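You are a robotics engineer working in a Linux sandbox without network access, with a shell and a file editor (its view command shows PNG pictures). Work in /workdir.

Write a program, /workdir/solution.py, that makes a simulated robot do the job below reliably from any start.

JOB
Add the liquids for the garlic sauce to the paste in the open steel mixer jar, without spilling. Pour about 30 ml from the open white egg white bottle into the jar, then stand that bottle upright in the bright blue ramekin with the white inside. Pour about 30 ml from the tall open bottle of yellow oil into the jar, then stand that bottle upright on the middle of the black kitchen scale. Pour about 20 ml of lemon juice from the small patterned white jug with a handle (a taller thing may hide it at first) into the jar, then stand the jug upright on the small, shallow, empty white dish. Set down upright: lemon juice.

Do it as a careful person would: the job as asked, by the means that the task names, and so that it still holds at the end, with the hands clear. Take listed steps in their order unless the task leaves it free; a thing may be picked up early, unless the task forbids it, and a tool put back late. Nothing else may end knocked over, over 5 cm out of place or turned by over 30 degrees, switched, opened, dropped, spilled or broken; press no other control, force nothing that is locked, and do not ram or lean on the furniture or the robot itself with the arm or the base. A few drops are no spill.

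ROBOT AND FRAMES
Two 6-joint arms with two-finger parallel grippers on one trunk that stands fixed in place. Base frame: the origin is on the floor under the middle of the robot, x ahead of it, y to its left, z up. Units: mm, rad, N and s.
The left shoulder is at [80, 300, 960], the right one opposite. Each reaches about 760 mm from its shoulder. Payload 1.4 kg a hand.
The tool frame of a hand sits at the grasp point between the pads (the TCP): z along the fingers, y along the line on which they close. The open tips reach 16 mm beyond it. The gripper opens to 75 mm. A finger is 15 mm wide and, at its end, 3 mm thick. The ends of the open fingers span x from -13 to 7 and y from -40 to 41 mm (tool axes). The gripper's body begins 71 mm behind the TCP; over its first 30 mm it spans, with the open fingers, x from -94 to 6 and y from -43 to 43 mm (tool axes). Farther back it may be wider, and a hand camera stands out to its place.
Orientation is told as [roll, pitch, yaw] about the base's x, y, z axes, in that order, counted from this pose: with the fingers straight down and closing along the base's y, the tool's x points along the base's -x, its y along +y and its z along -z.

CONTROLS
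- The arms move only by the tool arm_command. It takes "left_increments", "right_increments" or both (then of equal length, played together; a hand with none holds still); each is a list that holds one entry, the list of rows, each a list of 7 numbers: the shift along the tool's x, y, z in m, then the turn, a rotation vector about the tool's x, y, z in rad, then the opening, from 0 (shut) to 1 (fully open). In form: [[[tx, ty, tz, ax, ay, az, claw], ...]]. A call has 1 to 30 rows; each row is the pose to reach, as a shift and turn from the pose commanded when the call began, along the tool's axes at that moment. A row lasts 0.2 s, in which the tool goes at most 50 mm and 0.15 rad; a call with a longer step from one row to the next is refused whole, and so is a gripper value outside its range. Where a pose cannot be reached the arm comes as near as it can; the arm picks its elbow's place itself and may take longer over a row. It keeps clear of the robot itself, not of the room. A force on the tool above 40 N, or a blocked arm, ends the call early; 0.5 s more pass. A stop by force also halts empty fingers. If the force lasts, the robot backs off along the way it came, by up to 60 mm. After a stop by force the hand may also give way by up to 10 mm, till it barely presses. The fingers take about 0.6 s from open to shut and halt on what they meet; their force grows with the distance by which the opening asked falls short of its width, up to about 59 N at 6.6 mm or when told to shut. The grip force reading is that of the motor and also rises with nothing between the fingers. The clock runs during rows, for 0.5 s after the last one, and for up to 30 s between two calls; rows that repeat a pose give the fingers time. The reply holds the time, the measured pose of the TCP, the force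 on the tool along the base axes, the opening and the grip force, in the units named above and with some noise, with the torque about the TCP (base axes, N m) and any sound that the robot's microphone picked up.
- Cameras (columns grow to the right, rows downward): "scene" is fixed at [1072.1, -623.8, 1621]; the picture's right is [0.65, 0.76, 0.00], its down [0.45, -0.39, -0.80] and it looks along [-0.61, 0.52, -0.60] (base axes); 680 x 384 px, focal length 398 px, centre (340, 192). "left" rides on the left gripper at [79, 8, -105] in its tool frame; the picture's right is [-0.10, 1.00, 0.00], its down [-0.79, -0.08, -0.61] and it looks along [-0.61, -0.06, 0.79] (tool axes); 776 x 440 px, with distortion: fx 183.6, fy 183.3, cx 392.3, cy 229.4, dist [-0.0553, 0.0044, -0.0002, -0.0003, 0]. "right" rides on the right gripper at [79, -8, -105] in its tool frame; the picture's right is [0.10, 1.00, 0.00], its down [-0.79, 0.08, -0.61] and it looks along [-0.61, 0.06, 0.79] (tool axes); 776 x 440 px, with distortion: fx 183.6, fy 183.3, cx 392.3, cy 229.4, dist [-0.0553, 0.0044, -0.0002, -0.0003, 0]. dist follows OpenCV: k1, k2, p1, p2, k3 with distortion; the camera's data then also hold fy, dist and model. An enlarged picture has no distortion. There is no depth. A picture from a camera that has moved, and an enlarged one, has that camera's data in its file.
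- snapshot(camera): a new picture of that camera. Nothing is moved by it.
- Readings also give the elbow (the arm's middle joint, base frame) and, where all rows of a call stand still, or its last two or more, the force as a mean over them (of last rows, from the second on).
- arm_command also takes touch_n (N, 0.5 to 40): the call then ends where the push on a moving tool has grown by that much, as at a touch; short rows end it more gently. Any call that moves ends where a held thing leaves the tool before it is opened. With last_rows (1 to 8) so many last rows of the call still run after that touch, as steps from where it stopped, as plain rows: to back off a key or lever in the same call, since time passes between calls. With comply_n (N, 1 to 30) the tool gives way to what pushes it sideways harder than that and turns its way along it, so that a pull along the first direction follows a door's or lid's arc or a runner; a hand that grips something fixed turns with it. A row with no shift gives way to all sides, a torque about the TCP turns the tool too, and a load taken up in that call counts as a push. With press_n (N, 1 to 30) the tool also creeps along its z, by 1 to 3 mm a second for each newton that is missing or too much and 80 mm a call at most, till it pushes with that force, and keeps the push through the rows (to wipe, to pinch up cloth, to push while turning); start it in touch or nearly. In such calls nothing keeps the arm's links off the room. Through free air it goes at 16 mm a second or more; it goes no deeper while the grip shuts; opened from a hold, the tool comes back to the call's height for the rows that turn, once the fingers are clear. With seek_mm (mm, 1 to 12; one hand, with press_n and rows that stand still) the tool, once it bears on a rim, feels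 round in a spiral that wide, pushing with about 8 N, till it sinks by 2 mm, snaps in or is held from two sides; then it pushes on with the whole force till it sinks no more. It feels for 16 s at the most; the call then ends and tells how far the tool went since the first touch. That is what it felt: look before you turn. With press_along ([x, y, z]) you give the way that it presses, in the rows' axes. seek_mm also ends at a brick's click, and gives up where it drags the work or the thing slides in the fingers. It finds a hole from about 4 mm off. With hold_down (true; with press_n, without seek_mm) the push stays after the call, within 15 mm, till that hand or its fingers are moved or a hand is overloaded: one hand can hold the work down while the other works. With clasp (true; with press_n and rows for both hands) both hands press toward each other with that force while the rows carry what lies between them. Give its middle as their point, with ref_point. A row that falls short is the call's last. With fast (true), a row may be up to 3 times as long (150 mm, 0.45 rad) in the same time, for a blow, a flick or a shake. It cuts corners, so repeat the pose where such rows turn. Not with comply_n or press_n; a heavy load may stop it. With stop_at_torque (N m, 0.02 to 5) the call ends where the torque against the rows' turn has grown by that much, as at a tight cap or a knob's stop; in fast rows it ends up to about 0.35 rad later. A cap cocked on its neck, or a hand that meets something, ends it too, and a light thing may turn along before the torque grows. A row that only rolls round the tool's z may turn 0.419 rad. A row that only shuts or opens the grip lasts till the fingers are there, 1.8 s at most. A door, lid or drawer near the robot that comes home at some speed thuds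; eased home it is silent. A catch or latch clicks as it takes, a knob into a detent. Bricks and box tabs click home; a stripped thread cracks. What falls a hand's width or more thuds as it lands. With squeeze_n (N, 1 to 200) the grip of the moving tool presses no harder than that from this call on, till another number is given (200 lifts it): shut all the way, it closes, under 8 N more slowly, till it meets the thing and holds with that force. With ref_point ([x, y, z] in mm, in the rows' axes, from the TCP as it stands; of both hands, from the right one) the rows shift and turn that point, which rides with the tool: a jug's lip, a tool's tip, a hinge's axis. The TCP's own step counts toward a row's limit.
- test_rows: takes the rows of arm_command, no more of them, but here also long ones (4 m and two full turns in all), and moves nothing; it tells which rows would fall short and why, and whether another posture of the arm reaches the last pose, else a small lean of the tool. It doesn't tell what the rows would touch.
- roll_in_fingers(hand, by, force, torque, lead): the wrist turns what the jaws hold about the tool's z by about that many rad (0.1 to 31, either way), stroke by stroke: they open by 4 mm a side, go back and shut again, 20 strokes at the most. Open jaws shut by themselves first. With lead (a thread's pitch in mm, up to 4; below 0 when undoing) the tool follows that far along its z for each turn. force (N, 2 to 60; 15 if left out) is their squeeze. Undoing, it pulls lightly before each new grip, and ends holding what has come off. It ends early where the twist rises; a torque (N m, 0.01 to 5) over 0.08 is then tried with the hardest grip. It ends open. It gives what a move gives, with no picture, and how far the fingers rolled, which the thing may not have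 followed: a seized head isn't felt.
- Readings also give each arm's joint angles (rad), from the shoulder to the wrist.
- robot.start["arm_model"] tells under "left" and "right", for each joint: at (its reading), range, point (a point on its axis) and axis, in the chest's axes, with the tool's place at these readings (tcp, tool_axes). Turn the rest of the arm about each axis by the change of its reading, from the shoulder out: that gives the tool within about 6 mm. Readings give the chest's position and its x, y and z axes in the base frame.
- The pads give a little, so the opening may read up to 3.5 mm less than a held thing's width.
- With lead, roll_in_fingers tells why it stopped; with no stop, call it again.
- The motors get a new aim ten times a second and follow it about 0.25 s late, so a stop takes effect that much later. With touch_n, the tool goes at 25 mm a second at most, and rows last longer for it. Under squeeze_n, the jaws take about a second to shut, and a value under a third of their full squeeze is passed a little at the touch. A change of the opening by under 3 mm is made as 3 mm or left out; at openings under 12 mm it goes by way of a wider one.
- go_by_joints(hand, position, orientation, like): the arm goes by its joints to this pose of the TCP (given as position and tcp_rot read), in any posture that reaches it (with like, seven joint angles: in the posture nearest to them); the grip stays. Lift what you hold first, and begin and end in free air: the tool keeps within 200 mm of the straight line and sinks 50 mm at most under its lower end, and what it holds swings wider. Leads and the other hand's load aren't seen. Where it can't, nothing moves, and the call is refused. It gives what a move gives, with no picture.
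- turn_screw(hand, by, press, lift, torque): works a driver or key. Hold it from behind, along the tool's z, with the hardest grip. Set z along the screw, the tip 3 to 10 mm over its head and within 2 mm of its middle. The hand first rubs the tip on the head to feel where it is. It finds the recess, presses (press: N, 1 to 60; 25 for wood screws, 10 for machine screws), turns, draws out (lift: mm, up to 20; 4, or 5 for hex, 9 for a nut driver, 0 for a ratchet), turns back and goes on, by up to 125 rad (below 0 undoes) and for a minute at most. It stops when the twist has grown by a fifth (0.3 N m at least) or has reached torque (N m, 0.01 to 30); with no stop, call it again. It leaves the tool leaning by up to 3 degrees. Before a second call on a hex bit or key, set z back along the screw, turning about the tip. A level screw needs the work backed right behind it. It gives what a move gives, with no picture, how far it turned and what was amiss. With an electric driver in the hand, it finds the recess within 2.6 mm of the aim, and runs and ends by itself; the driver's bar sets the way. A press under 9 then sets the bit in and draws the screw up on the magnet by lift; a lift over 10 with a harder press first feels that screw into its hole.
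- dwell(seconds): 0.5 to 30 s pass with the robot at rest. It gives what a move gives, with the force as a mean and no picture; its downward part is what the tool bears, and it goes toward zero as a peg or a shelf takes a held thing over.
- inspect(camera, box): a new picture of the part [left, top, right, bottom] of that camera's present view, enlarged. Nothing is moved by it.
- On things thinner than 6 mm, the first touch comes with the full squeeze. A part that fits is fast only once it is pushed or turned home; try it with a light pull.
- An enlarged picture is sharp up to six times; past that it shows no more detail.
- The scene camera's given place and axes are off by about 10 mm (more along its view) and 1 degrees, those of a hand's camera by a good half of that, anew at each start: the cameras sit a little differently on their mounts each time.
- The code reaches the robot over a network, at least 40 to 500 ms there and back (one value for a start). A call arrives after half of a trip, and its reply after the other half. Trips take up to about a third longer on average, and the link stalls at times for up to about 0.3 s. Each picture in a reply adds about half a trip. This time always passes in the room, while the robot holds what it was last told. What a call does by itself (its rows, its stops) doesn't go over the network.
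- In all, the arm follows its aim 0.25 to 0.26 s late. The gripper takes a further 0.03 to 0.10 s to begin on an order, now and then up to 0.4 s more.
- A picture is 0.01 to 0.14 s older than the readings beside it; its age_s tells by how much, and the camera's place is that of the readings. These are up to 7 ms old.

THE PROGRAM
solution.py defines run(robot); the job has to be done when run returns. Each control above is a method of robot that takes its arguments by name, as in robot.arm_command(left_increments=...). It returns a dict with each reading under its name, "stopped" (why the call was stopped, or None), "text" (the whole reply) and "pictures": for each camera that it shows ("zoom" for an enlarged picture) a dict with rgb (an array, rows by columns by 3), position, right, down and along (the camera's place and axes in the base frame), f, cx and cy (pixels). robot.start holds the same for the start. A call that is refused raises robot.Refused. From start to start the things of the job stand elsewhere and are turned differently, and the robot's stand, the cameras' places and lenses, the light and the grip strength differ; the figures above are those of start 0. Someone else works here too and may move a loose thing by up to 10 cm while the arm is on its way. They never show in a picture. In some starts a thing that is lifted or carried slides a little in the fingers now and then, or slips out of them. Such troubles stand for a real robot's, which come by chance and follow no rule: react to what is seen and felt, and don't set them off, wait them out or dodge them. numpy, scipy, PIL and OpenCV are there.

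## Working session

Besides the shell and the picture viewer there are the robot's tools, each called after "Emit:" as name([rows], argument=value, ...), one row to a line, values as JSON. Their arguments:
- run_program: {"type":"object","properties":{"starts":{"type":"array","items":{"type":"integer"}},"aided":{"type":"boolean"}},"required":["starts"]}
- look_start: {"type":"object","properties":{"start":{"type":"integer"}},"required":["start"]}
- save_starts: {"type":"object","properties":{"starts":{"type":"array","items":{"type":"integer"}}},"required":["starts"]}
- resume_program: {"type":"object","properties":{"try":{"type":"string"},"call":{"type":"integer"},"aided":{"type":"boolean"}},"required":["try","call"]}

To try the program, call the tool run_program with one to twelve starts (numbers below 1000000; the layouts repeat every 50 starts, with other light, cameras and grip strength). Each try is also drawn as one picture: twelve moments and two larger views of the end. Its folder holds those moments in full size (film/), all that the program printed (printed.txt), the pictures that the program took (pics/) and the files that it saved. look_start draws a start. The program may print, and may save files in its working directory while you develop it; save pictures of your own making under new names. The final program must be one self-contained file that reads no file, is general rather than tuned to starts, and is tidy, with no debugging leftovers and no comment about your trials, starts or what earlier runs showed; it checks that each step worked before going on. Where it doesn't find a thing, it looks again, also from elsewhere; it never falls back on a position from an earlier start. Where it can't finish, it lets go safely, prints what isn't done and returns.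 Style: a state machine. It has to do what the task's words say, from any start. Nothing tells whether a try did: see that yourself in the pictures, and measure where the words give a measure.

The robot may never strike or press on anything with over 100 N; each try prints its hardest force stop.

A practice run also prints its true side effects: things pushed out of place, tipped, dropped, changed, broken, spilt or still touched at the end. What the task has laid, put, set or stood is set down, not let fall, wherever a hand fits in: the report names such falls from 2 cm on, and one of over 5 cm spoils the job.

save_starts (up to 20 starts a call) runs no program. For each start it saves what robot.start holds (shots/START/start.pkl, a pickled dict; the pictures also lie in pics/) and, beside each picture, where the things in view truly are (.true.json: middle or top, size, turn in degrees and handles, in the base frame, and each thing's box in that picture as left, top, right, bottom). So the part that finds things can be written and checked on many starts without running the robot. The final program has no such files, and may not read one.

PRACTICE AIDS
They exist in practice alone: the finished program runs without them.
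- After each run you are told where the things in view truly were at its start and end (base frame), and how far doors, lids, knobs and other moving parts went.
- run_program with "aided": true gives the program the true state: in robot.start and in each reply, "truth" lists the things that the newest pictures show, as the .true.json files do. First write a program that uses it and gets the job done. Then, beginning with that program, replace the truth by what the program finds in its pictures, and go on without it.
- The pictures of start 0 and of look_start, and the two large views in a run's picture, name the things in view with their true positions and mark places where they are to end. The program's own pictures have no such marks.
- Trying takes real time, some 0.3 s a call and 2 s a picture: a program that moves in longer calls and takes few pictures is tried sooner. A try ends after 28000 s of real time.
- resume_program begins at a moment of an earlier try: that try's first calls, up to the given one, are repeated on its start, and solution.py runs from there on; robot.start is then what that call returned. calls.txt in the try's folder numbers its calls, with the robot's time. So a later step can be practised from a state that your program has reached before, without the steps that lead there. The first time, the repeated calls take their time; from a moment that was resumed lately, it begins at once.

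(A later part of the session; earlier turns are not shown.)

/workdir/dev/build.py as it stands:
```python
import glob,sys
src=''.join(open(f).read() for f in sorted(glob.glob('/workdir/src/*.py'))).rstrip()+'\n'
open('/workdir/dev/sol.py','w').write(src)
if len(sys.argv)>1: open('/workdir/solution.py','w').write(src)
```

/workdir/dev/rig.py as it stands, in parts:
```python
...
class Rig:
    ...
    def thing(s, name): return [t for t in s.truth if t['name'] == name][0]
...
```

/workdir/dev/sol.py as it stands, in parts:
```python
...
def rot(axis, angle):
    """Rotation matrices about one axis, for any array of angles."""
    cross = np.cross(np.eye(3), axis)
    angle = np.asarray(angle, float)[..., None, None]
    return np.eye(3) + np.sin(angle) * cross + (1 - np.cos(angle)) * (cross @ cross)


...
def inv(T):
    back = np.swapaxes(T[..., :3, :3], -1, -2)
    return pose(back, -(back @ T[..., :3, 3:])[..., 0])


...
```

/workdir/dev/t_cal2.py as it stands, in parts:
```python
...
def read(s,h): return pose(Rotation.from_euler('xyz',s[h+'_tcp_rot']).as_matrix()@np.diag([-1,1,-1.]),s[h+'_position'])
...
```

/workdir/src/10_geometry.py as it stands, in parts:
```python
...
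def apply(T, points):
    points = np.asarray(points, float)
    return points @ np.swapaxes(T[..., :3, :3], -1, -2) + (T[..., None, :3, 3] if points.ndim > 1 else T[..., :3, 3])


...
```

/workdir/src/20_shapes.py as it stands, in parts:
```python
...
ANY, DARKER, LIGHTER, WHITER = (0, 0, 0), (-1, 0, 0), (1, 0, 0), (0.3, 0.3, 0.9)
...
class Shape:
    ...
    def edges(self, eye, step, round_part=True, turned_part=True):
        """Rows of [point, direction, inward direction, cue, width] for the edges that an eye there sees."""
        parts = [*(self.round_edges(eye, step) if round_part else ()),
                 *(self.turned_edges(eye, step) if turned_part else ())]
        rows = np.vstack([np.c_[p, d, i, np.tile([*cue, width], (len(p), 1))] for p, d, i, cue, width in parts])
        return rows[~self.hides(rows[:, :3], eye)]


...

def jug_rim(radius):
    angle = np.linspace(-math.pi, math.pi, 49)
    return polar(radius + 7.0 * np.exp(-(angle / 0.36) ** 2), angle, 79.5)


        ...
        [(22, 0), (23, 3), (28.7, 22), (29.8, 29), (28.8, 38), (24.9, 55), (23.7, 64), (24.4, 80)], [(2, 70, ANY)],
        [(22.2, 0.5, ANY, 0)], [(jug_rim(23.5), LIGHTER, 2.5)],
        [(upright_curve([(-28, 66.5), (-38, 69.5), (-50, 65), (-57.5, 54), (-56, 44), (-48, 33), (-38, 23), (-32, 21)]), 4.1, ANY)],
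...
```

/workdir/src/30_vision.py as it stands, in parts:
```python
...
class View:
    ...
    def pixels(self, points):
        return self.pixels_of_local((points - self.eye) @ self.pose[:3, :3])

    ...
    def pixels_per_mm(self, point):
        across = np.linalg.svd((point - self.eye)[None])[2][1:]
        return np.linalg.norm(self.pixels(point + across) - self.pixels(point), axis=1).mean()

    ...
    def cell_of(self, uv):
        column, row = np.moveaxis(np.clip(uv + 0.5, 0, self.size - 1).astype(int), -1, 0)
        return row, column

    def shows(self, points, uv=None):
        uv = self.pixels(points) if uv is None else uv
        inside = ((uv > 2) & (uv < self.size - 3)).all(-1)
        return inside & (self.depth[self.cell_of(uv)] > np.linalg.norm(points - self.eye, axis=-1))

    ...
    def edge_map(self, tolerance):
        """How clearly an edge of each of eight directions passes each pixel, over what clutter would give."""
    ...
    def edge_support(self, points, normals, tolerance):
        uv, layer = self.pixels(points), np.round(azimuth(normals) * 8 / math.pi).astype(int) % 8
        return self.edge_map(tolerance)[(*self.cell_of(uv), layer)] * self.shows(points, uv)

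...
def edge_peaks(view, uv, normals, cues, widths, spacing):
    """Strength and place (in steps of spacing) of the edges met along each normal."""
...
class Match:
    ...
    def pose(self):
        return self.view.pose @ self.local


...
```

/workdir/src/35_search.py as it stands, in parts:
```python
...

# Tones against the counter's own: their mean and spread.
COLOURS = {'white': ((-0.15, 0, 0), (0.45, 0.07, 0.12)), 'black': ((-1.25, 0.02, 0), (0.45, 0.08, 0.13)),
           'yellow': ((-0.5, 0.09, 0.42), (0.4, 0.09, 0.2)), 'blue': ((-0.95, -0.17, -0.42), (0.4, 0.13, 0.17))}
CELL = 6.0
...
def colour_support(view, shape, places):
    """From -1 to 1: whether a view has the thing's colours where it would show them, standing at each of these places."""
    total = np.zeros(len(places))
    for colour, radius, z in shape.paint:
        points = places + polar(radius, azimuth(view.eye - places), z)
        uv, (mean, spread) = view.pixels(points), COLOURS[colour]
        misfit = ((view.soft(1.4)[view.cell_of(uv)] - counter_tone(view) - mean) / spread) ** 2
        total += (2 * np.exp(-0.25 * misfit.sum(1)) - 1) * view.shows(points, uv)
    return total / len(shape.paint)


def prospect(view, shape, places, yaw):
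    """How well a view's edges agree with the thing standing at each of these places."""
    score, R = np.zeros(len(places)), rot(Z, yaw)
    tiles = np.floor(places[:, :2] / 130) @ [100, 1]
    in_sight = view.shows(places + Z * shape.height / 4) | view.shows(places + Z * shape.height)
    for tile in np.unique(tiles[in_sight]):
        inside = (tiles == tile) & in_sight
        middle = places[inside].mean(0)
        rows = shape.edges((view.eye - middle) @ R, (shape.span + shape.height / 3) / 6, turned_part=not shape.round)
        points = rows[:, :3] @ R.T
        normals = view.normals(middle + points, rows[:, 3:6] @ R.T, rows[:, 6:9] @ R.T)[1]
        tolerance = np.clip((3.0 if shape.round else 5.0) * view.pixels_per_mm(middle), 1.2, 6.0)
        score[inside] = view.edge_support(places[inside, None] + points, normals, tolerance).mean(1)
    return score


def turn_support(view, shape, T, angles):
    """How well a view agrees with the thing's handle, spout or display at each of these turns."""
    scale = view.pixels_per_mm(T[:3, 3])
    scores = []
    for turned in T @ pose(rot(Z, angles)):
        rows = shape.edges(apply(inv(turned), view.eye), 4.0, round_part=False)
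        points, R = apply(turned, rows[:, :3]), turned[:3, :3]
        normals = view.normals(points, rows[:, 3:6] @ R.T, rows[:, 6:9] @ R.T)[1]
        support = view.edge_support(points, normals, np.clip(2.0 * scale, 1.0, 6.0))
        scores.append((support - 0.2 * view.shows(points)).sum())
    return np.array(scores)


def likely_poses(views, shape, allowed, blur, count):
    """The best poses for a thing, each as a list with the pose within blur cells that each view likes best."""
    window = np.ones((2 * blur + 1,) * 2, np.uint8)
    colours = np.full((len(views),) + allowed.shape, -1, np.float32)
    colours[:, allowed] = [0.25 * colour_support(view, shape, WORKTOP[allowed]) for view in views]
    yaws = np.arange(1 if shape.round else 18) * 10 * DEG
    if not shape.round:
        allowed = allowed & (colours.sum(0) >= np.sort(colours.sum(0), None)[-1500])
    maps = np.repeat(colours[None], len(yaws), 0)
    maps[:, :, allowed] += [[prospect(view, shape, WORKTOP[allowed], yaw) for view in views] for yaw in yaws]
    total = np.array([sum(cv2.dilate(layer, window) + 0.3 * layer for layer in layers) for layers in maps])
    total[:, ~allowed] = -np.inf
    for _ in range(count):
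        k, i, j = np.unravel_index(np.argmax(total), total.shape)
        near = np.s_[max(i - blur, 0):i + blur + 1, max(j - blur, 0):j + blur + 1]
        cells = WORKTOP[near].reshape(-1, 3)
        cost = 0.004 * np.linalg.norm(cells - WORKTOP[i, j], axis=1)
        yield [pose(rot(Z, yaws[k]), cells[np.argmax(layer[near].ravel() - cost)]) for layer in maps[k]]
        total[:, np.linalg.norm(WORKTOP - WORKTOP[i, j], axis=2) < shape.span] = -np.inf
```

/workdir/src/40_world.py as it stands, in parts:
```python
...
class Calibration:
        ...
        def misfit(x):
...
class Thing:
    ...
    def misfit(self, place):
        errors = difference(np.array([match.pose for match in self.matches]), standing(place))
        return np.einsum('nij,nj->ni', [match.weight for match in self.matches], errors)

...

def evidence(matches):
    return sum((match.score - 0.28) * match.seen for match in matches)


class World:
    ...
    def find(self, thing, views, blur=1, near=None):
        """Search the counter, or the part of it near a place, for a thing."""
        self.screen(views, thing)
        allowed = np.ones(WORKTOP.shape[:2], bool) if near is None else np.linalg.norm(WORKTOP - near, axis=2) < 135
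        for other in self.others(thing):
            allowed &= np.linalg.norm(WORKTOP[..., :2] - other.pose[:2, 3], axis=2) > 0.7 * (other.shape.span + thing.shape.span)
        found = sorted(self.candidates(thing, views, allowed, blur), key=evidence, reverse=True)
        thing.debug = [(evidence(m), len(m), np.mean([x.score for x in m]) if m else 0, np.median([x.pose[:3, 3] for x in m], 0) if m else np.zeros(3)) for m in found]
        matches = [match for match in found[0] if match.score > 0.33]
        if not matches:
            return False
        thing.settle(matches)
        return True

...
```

View /workdir/pics/a.png

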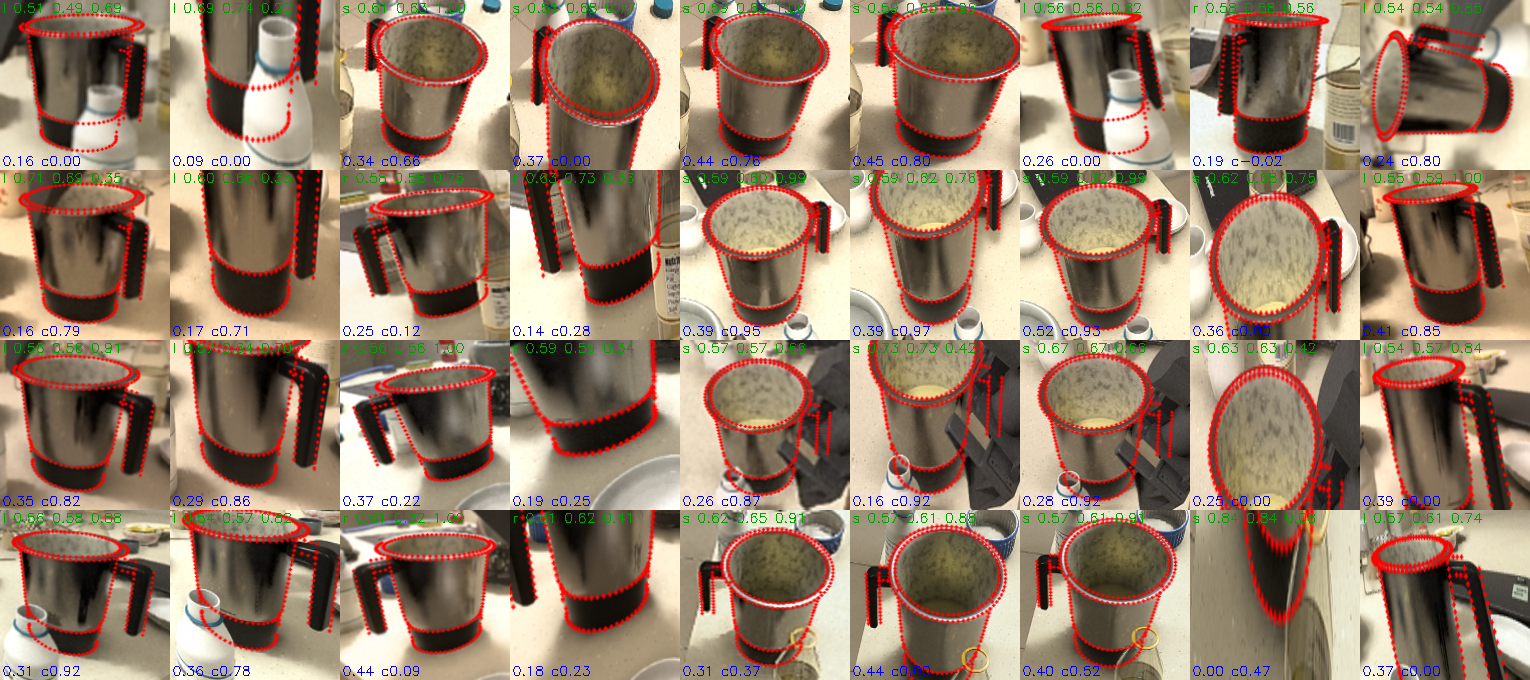

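```bash
cd /workdir; python3 - <<'E'
p='src/35_search.py'; s=open(p).read()
old=s[s.index('def turn_support('):s.index('def likely_poses')]
s=s.replace(old,'''def turn_support(view, shape, T, angles):
    """How well a view agrees with the thing's handle, spout or display at each of these turns."""
    blocks = []
    for k, turned in enumerate(T @ pose(rot(Z, angles))):
        rows = shape.edges(apply(inv(turned), view.eye), 4.0, round_part=False)
        vectors = (rows[:, :9].reshape(-1, 3, 3) @ turned[:3, :3].T).reshape(-1, 9)
        blocks.append(np.c_[vectors, rows[:, 9:], np.full(len(rows), k)])
    rows = np.vstack(blocks)
    rows[:, :3] += T[:3, 3]
    rows = rows[view.shows(rows[:, :3])]
    if not len(rows):
        return np.zeros(len(angles))
    scale = view.pixels_per_mm(T[:3, 3])
    uv, normals = view.normals(rows[:, :3], rows[:, 3:6], rows[:, 6:9])
    strength, place = edge_peaks(view, uv, normals, rows[:, 9:12], rows[:, 12] * scale, max(1.0, 1.3 * scale))
    support = (strength * np.exp(-0.5 * (place / 1.3) ** 2)).max(1)
    return np.bincount(rows[:, 13].astype(int), support - 0.3, len(angles))


''')
s=s.replace('''# Tones against the counter's own: their mean and spread.
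COLOURS = {'white': ((-0.15, 0, 0), (0.45, 0.07, 0.12)), 'black': ((-1.25, 0.02, 0), (0.45, 0.08, 0.13)),
           'yellow': ((-0.5, 0.09, 0.42), (0.4, 0.09, 0.2)), 'blue': ((-0.95, -0.17, -0.42), (0.4, 0.13, 0.17))}''',
'''# Tones against the counter's own: their mean, their spread, and how much finding them speaks for a thing.
COLOURS = {'white': ((-0.2, 0, 0), (0.45, 0.07, 0.12), 0.0), 'black': ((-1.25, 0.02, 0), (0.45, 0.08, 0.13), 0.7),
           'yellow': ((-0.5, 0.09, 0.42), (0.4, 0.09, 0.2), 0.7), 'blue': ((-0.95, -0.17, -0.42), (0.4, 0.13, 0.17), 0.7)}''')
s=s.replace("uv, (mean, spread) = view.pixels(points), COLOURS[colour]","uv, (mean, spread, worth) = view.pixels(points), COLOURS[colour]")
s=s.replace("total += (2 * np.exp(-0.25 * misfit.sum(1)) - 1) * view.shows(points, uv)","total += np.minimum(2 * np.exp(-0.25 * misfit.sum(1)) - 1.2, worth) * view.shows(points, uv)")
s=s.replace('"""From -1 to 1: whether a view has','"""Whether a view has')
s=s.replace("score[inside] = view.edge_support(places[inside, None] + points, normals, tolerance).mean(1)","score[inside] = view.edge_support(places[inside, None] + points, normals, tolerance).mean(1)")
open(p,'w').write(s)
p='src/30_vision.py'; s=open(p).read()
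s=s.replace("return self.edge_map(tolerance)[(*self.cell_of(uv), layer)] * self.shows(points, uv)","return (self.edge_map(tolerance)[(*self.cell_of(uv), layer)] - 0.08) * self.shows(points, uv)")
open(p,'w').write(s)
p='src/20_shapes.py'; s=open(p).read()
s=s.replace('''def jug_rim(radius):
    angle = np.linspace(-math.pi, math.pi, 49)''','''def spout(radius):
    angle = np.linspace(-0.5, 0.5, 9)''')
s=s.replace("[(22.2, 0.5, ANY, 0)], [(jug_rim(23.5), LIGHTER, 2.5)],","[(22.2, 0.5, ANY, 0), (23.5, 79.5, LIGHTER, 2.5)], [(spout(23.5), LIGHTER, 2.5)],")
open(p,'w').write(s)
p='src/40_world.py'; s=open(p).read()
s=s.replace('''def evidence(matches):
    return sum((match.score - 0.28) * match.seen for match in matches)''','''def evidence(shape, matches):
    return sum((match.score - 0.28) * match.seen + 0.2 * min(colour_support(match.view, shape, match.pose[None, :3, 3])[0], 0)
               for match in matches)''')
s=s.replace("key=evidence, reverse=True)","key=lambda matches: -evidence(thing.shape, matches))").replace("(evidence(m), len(m)","(evidence(thing.shape, m), len(m)")
open(p,'w').write(s)
E
python3 dev/build.py; (python3 dev/t_search.py 0 6 9 > /tmp/a.txt 2>&1 &) ; python3 dev/t_search.py 13 19 22 | grep -v cams; sleep 5; grep -v cams /tmp/a.txt
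```

```text
13 bearings 2.2 [array([ 6.,  2., -1.]), array([4., 1., 3.])]
   jar True 6.2 0.0 0.5 [3.13 n12 0.64 d9] [-1.07 n10 0.15 d326] [-1.11 n11 0.15 d353] [-1.20 n11 0.15 d351] [-1.23 n10 0.13 d405]
   oil True 2.8 0.0 0.6 [1.54 n11 0.50 d9] [1.19 n10 0.43 d11] [0.57 n11 0.30 d8] [0.24 n11 0.35 d16] [-0.22 n11 0.27 d28]
   egg True 2.9 0.0 0.8 [1.93 n11 0.48 d7] [-0.03 n11 0.27 d11] [-0.33 n10 0.24 d39] [-0.41 n11 0.27 d15] [-0.77 n10 0.21 d72]
   ramekin True 1.4 0.1 1.0 [1.65 n9 0.50 d10] [0.00 n0 0.00 d1165] [-0.08 n1 0.07 d396] [-0.29 n2 0.03 d369] [-0.72 n7 0.03 d523]
   scale True 3.7 0.2 1.8 [3.65 n10 0.79 d9] [0.05 n4 0.34 d827] [-0.19 n5 0.24 d910] [-0.81 n9 0.19 d535] [-1.28 n9 0.13 d98]
   dish True 1.5 0.1 0.8 [3.42 n10 0.71 d8] [0.46 n5 0.46 d723] [-0.22 n7 0.25 d236] [-0.25 n7 0.25 d282] [-1.04 n11 0.18 d96]
   jug True 1.4 0.4 0.7 [1.35 n7 0.54 d8] [0.24 n10 0.36 d310] [-0.39 n10 0.21 d342] [-0.51 n11 0.21 d381] [-1.15 n11 0.18 d269]
   shift [ 8.01 -1.32] egg [-1.   3.5] -0 oil [1. 0.] 0 jug [ 0.8 -0.7] -2 jar [0.  1.1] 0 ramekin [0.9 3.4] -0 dish [-1.2 -0.2] -0 scale [-0.9 -1.7] 0
19 bearings 2.3 [array([ 6., -1., -1.]), array([ 5., -1., -1.])]
   jar True 4.9 0.0 0.4 [2.58 n12 0.60 d10] [-1.03 n10 0.16 d344] [-1.10 n12 0.18 d247] [-1.16 n10 0.16 d351] [-1.26 n10 0.13 d424]
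   oil True 2.5 0.0 0.9 [0.91 n11 0.42 d8] [0.01 n11 0.28 d30] [-0.57 n11 0.28 d25] [-0.57 n10 0.21 d282] [-0.96 n8 0.15 d329]
   egg True 2.5 0.0 2.0 [1.28 n8 0.48 d7] [0.86 n9 0.42 d7] [-0.49 n9 0.22 d501] [-0.72 n10 0.19 d549] [-0.86 n10 0.18 d327]
   ramekin True 1.5 0.1 0.9 [1.39 n7 0.50 d8] [-0.30 n4 0.10 d696] [-0.57 n6 0.02 d512] [-0.58 n5 0.03 d212] [-1.04 n6 0.01 d473]
   scale True 3.4 0.3 2.3 [3.48 n8 0.79 d8] [0.38 n6 0.47 d580] [-0.78 n11 0.20 d544] [-0.80 n8 0.16 d106] [-1.45 n10 0.14 d521]
   dish True 1.4 0.1 0.7 [2.40 n6 0.73 d7] [-0.32 n7 0.23 d394] [-0.33 n9 0.24 d100] [-0.36 n7 0.25 d380] [-0.55 n11 0.22 d420]
   jug True 1.2 0.4 1.1 [1.07 n6 0.57 d8] [-0.42 n8 0.23 d147] [-0.53 n5 0.18 d212] [-0.57 n8 0.22 d199] [-0.74 n7 0.17 d342]
   shift [ 7.75 -2.4 ] egg [-1.2  4.1] -0 oil [ 1.  -1.2] 0 jug [ 1.4 -0.4] -2 jar [0.  2.4] -0 ramekin [0.8 3.7] -0 dish [-0.9  0. ] -0 scale [-0.2 -1. ] 0
22 bearings 2.0 [array([ 5., -2.,  0.]), array([ 2., -1., -1.])]
   jar True 4.7 0.0 0.4 [2.30 n12 0.57 d5] [-1.06 n9 0.14 d353] [-1.07 n9 0.13 d379] [-1.13 n11 0.18 d127] [-1.30 n9 0.14 d357]
   oil True 2.6 0.0 0.7 [1.79 n10 0.55 d7] [1.46 n10 0.47 d10] [1.35 n10 0.46 d5] [0.17 n10 0.29 d6] [-0.08 n10 0.26 d32]
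   egg True 2.4 0.0 0.6 [1.27 n10 0.48 d5] [0.78 n10 0.45 d5] [-0.26 n8 0.28 d37] [-0.69 n7 0.18 d395] [-0.84 n9 0.18 d353]
   ramekin True 1.3 0.2 2.5 [2.51 n7 0.66 d6] [-0.14 n2 0.09 d258] [-0.56 n4 0.04 d304] [-0.57 n4 0.03 d254] [-0.60 n6 0.02 d210]
   scale True 3.0 0.2 1.9 [3.58 n8 0.81 d6] [0.30 n7 0.41 d797] [0.19 n7 0.40 d463] [-0.52 n6 0.14 d577] [-0.70 n8 0.20 d104]
   dish True 1.5 0.2 0.6 [2.26 n10 0.68 d5] [-0.05 n5 0.24 d612] [-0.10 n7 0.30 d556] [-0.35 n9 0.22 d260] [-0.42 n7 0.22 d389]
   jug True 1.3 0.5 1.8 [1.72 n9 0.50 d6] [-0.55 n8 0.20 d60] [-0.68 n9 0.21 d95] [-0.71 n8 0.19 d482] [-0.88 n10 0.18 d246]
   shift [ 5.72 -0.61] egg [0.5 1.1] -0 oil [-0.1 -0.8] -0 jug [ 0.5 -0.1] 1 jar [1.2 0. ] -1 ramekin [-0.   1.1] -0 dish [0.  0.1] 0 scale [-0.6 -2.4] 0
0 bearings 2.2 [array([ 5., -1., -2.]), array([3., 2., 4.])]
   jar True 5.7 0.0 0.7 [1.62 n10 0.55 d7] [-0.40 n10 0.23 d209] [-0.83 n9 0.15 d390] [-0.90 n11 0.18 d260] [-1.02 n11 0.16 d309]
   oil True 2.2 0.0 1.3 [1.77 n10 0.51 d6] [1.12 n9 0.42 d5] [0.97 n10 0.43 d12] [0.54 n10 0.33 d5] [0.18 n10 0.30 d13]
   egg True 2.5 0.0 1.5 [1.50 n9 0.50 d5] [0.79 n9 0.38 d19] [0.71 n10 0.35 d22] [-0.34 n8 0.23 d60] [-0.40 n5 0.19 d225]
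   ramekin True 1.5 0.1 1.1 [1.81 n8 0.57 d6] [-0.49 n1 0.02 d817] [-0.68 n3 0.02 d804] [-1.36 n8 0.02 d41] [-1.61 n8 0.03 d49]
   scale True 4.7 0.4 1.1 [3.17 n10 0.78 d4] [-0.19 n8 0.31 d277] [-0.50 n7 0.19 d911] [-0.59 n8 0.19 d515] [-1.18 n8 0.17 d109]
   dish True 1.5 0.1 0.7 [3.05 n9 0.72 d4] [0.32 n7 0.39 d739] [-0.19 n6 0.29 d640] [-0.43 n7 0.21 d281] [-0.56 n9 0.19 d162]
   jug True 1.3 0.6 1.9 [0.75 n6 0.40 d7] [0.22 n6 0.38 d309] [-0.54 n8 0.17 d445] [-0.64 n9 0.18 d352] [-0.94 n8 0.14 d574]
   shift [ 5.   -0.84] egg [-2.2  4. ] -0 oil [0.1 0. ] -0 jug [ 1.5 -0.1] -1 jar [ 0.5 -0.1] 1 ramekin [-0.7  2.8] 0 dish [0.  0.4] -0 scale [-0.8 -1. ] -0
6 bearings 1.8 [array([6., 1., 1.]), array([ 3., -1.,  1.])]
   jar True 5.4 0.0 0.6 [3.15 n11 0.62 d8] [-0.96 n10 0.17 d298] [-1.03 n10 0.17 d343] [-1.11 n9 0.13 d371] [-1.13 n9 0.13 d403]
   oil True 2.5 0.0 1.0 [1.74 n11 0.48 d7] [1.05 n11 0.39 d8] [0.89 n11 0.36 d29] [0.87 n11 0.39 d7] [0.28 n11 0.33 d23]
   egg True 2.8 0.0 0.7 [2.20 n11 0.50 d4] [0.43 n10 0.32 d12] [0.18 n10 0.31 d20] [-0.67 n10 0.20 d320] [-1.08 n11 0.17 d51]
   ramekin True 1.3 0.1 0.5 [2.27 n8 0.60 d7] [0.00 n0 0.00 d1099] [-0.02 n1 0.21 d327] [-0.11 n2 0.14 d313] [-0.68 n7 0.13 d422]
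   scale True 3.2 0.2 3.0 [3.19 n8 0.81 d6] [0.35 n3 0.51 d694] [0.35 n5 0.46 d852] [-0.17 n5 0.21 d907] [-0.84 n8 0.14 d103]
   dish True 1.4 0.2 0.7 [3.99 n9 0.75 d5] [0.24 n4 0.42 d733] [0.15 n9 0.31 d648] [-0.19 n9 0.25 d602] [-0.29 n9 0.25 d414]
   jug True 1.1 0.6 0.8 [1.58 n7 0.54 d5] [-0.40 n6 0.23 d553] [-0.44 n7 0.23 d134] [-0.54 n7 0.21 d204] [-0.70 n10 0.19 d405]
   shift [ 5.06 -1.39] egg [-1.   1.3] -0 oil [ 0.  -0.2] -0 jug [0.8 0.4] -1 jar [0.5 0. ] -1 ramekin [0.7 1.1] -0 dish [-0.6 -0.9] -0 scale [-0.8 -1.4] 0
9 bearings 2.5 [array([ 3.,  3., -1.]), array([ 3.,  0., -0.])]
   jar True 5.1 0.0 0.5 [2.76 n11 0.59 d4] [-0.96 n9 0.17 d368] [-0.98 n11 0.17 d257] [-0.99 n11 0.17 d304] [-1.09 n10 0.16 d288]
   oil True 2.5 0.0 0.6 [1.54 n7 0.55 d6] [1.26 n8 0.46 d7] [-0.41 n9 0.22 d313] [-0.45 n9 0.22 d324] [-0.63 n8 0.20 d31]
   egg True 2.6 0.0 2.0 [1.38 n8 0.48 d5] [0.58 n8 0.35 d20] [-0.31 n8 0.24 d379] [-0.51 n9 0.22 d580] [-0.78 n8 0.17 d458]
   ramekin True 1.4 0.1 0.4 [1.63 n7 0.59 d6] [-0.71 n6 0.01 d345] [-0.88 n6 0.05 d165] [-1.18 n6 0.02 d47] [-1.55 n6 0.01 d49]
   scale True 3.8 0.2 1.7 [3.19 n7 0.83 d3] [0.43 n4 0.51 d220] [-0.76 n8 0.17 d520] [-0.87 n8 0.21 d629] [-1.73 n12 0.11 d496]
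   dish True 1.3 0.2 1.0 [3.67 n8 0.75 d4] [0.44 n7 0.41 d734] [-0.25 n7 0.24 d380] [-0.27 n7 0.24 d271] [-0.43 n9 0.23 d96]
   jug True 1.2 0.4 0.8 [1.39 n7 0.49 d4] [-0.09 n7 0.28 d525] [-0.44 n7 0.22 d221] [-0.44 n8 0.23 d163] [-0.45 n11 0.24 d197]
   shift [4.09 0.87] egg [-0.5  1.9] 0 oil [0.6 1.4] -0 jug [ 0.  -1.3] -0 jar [ 0.2 -0.2] -1 ramekin [0.5 1.8] 0 dish [-1.1  0. ] -0 scale [-1.4 -1.2] -0
```

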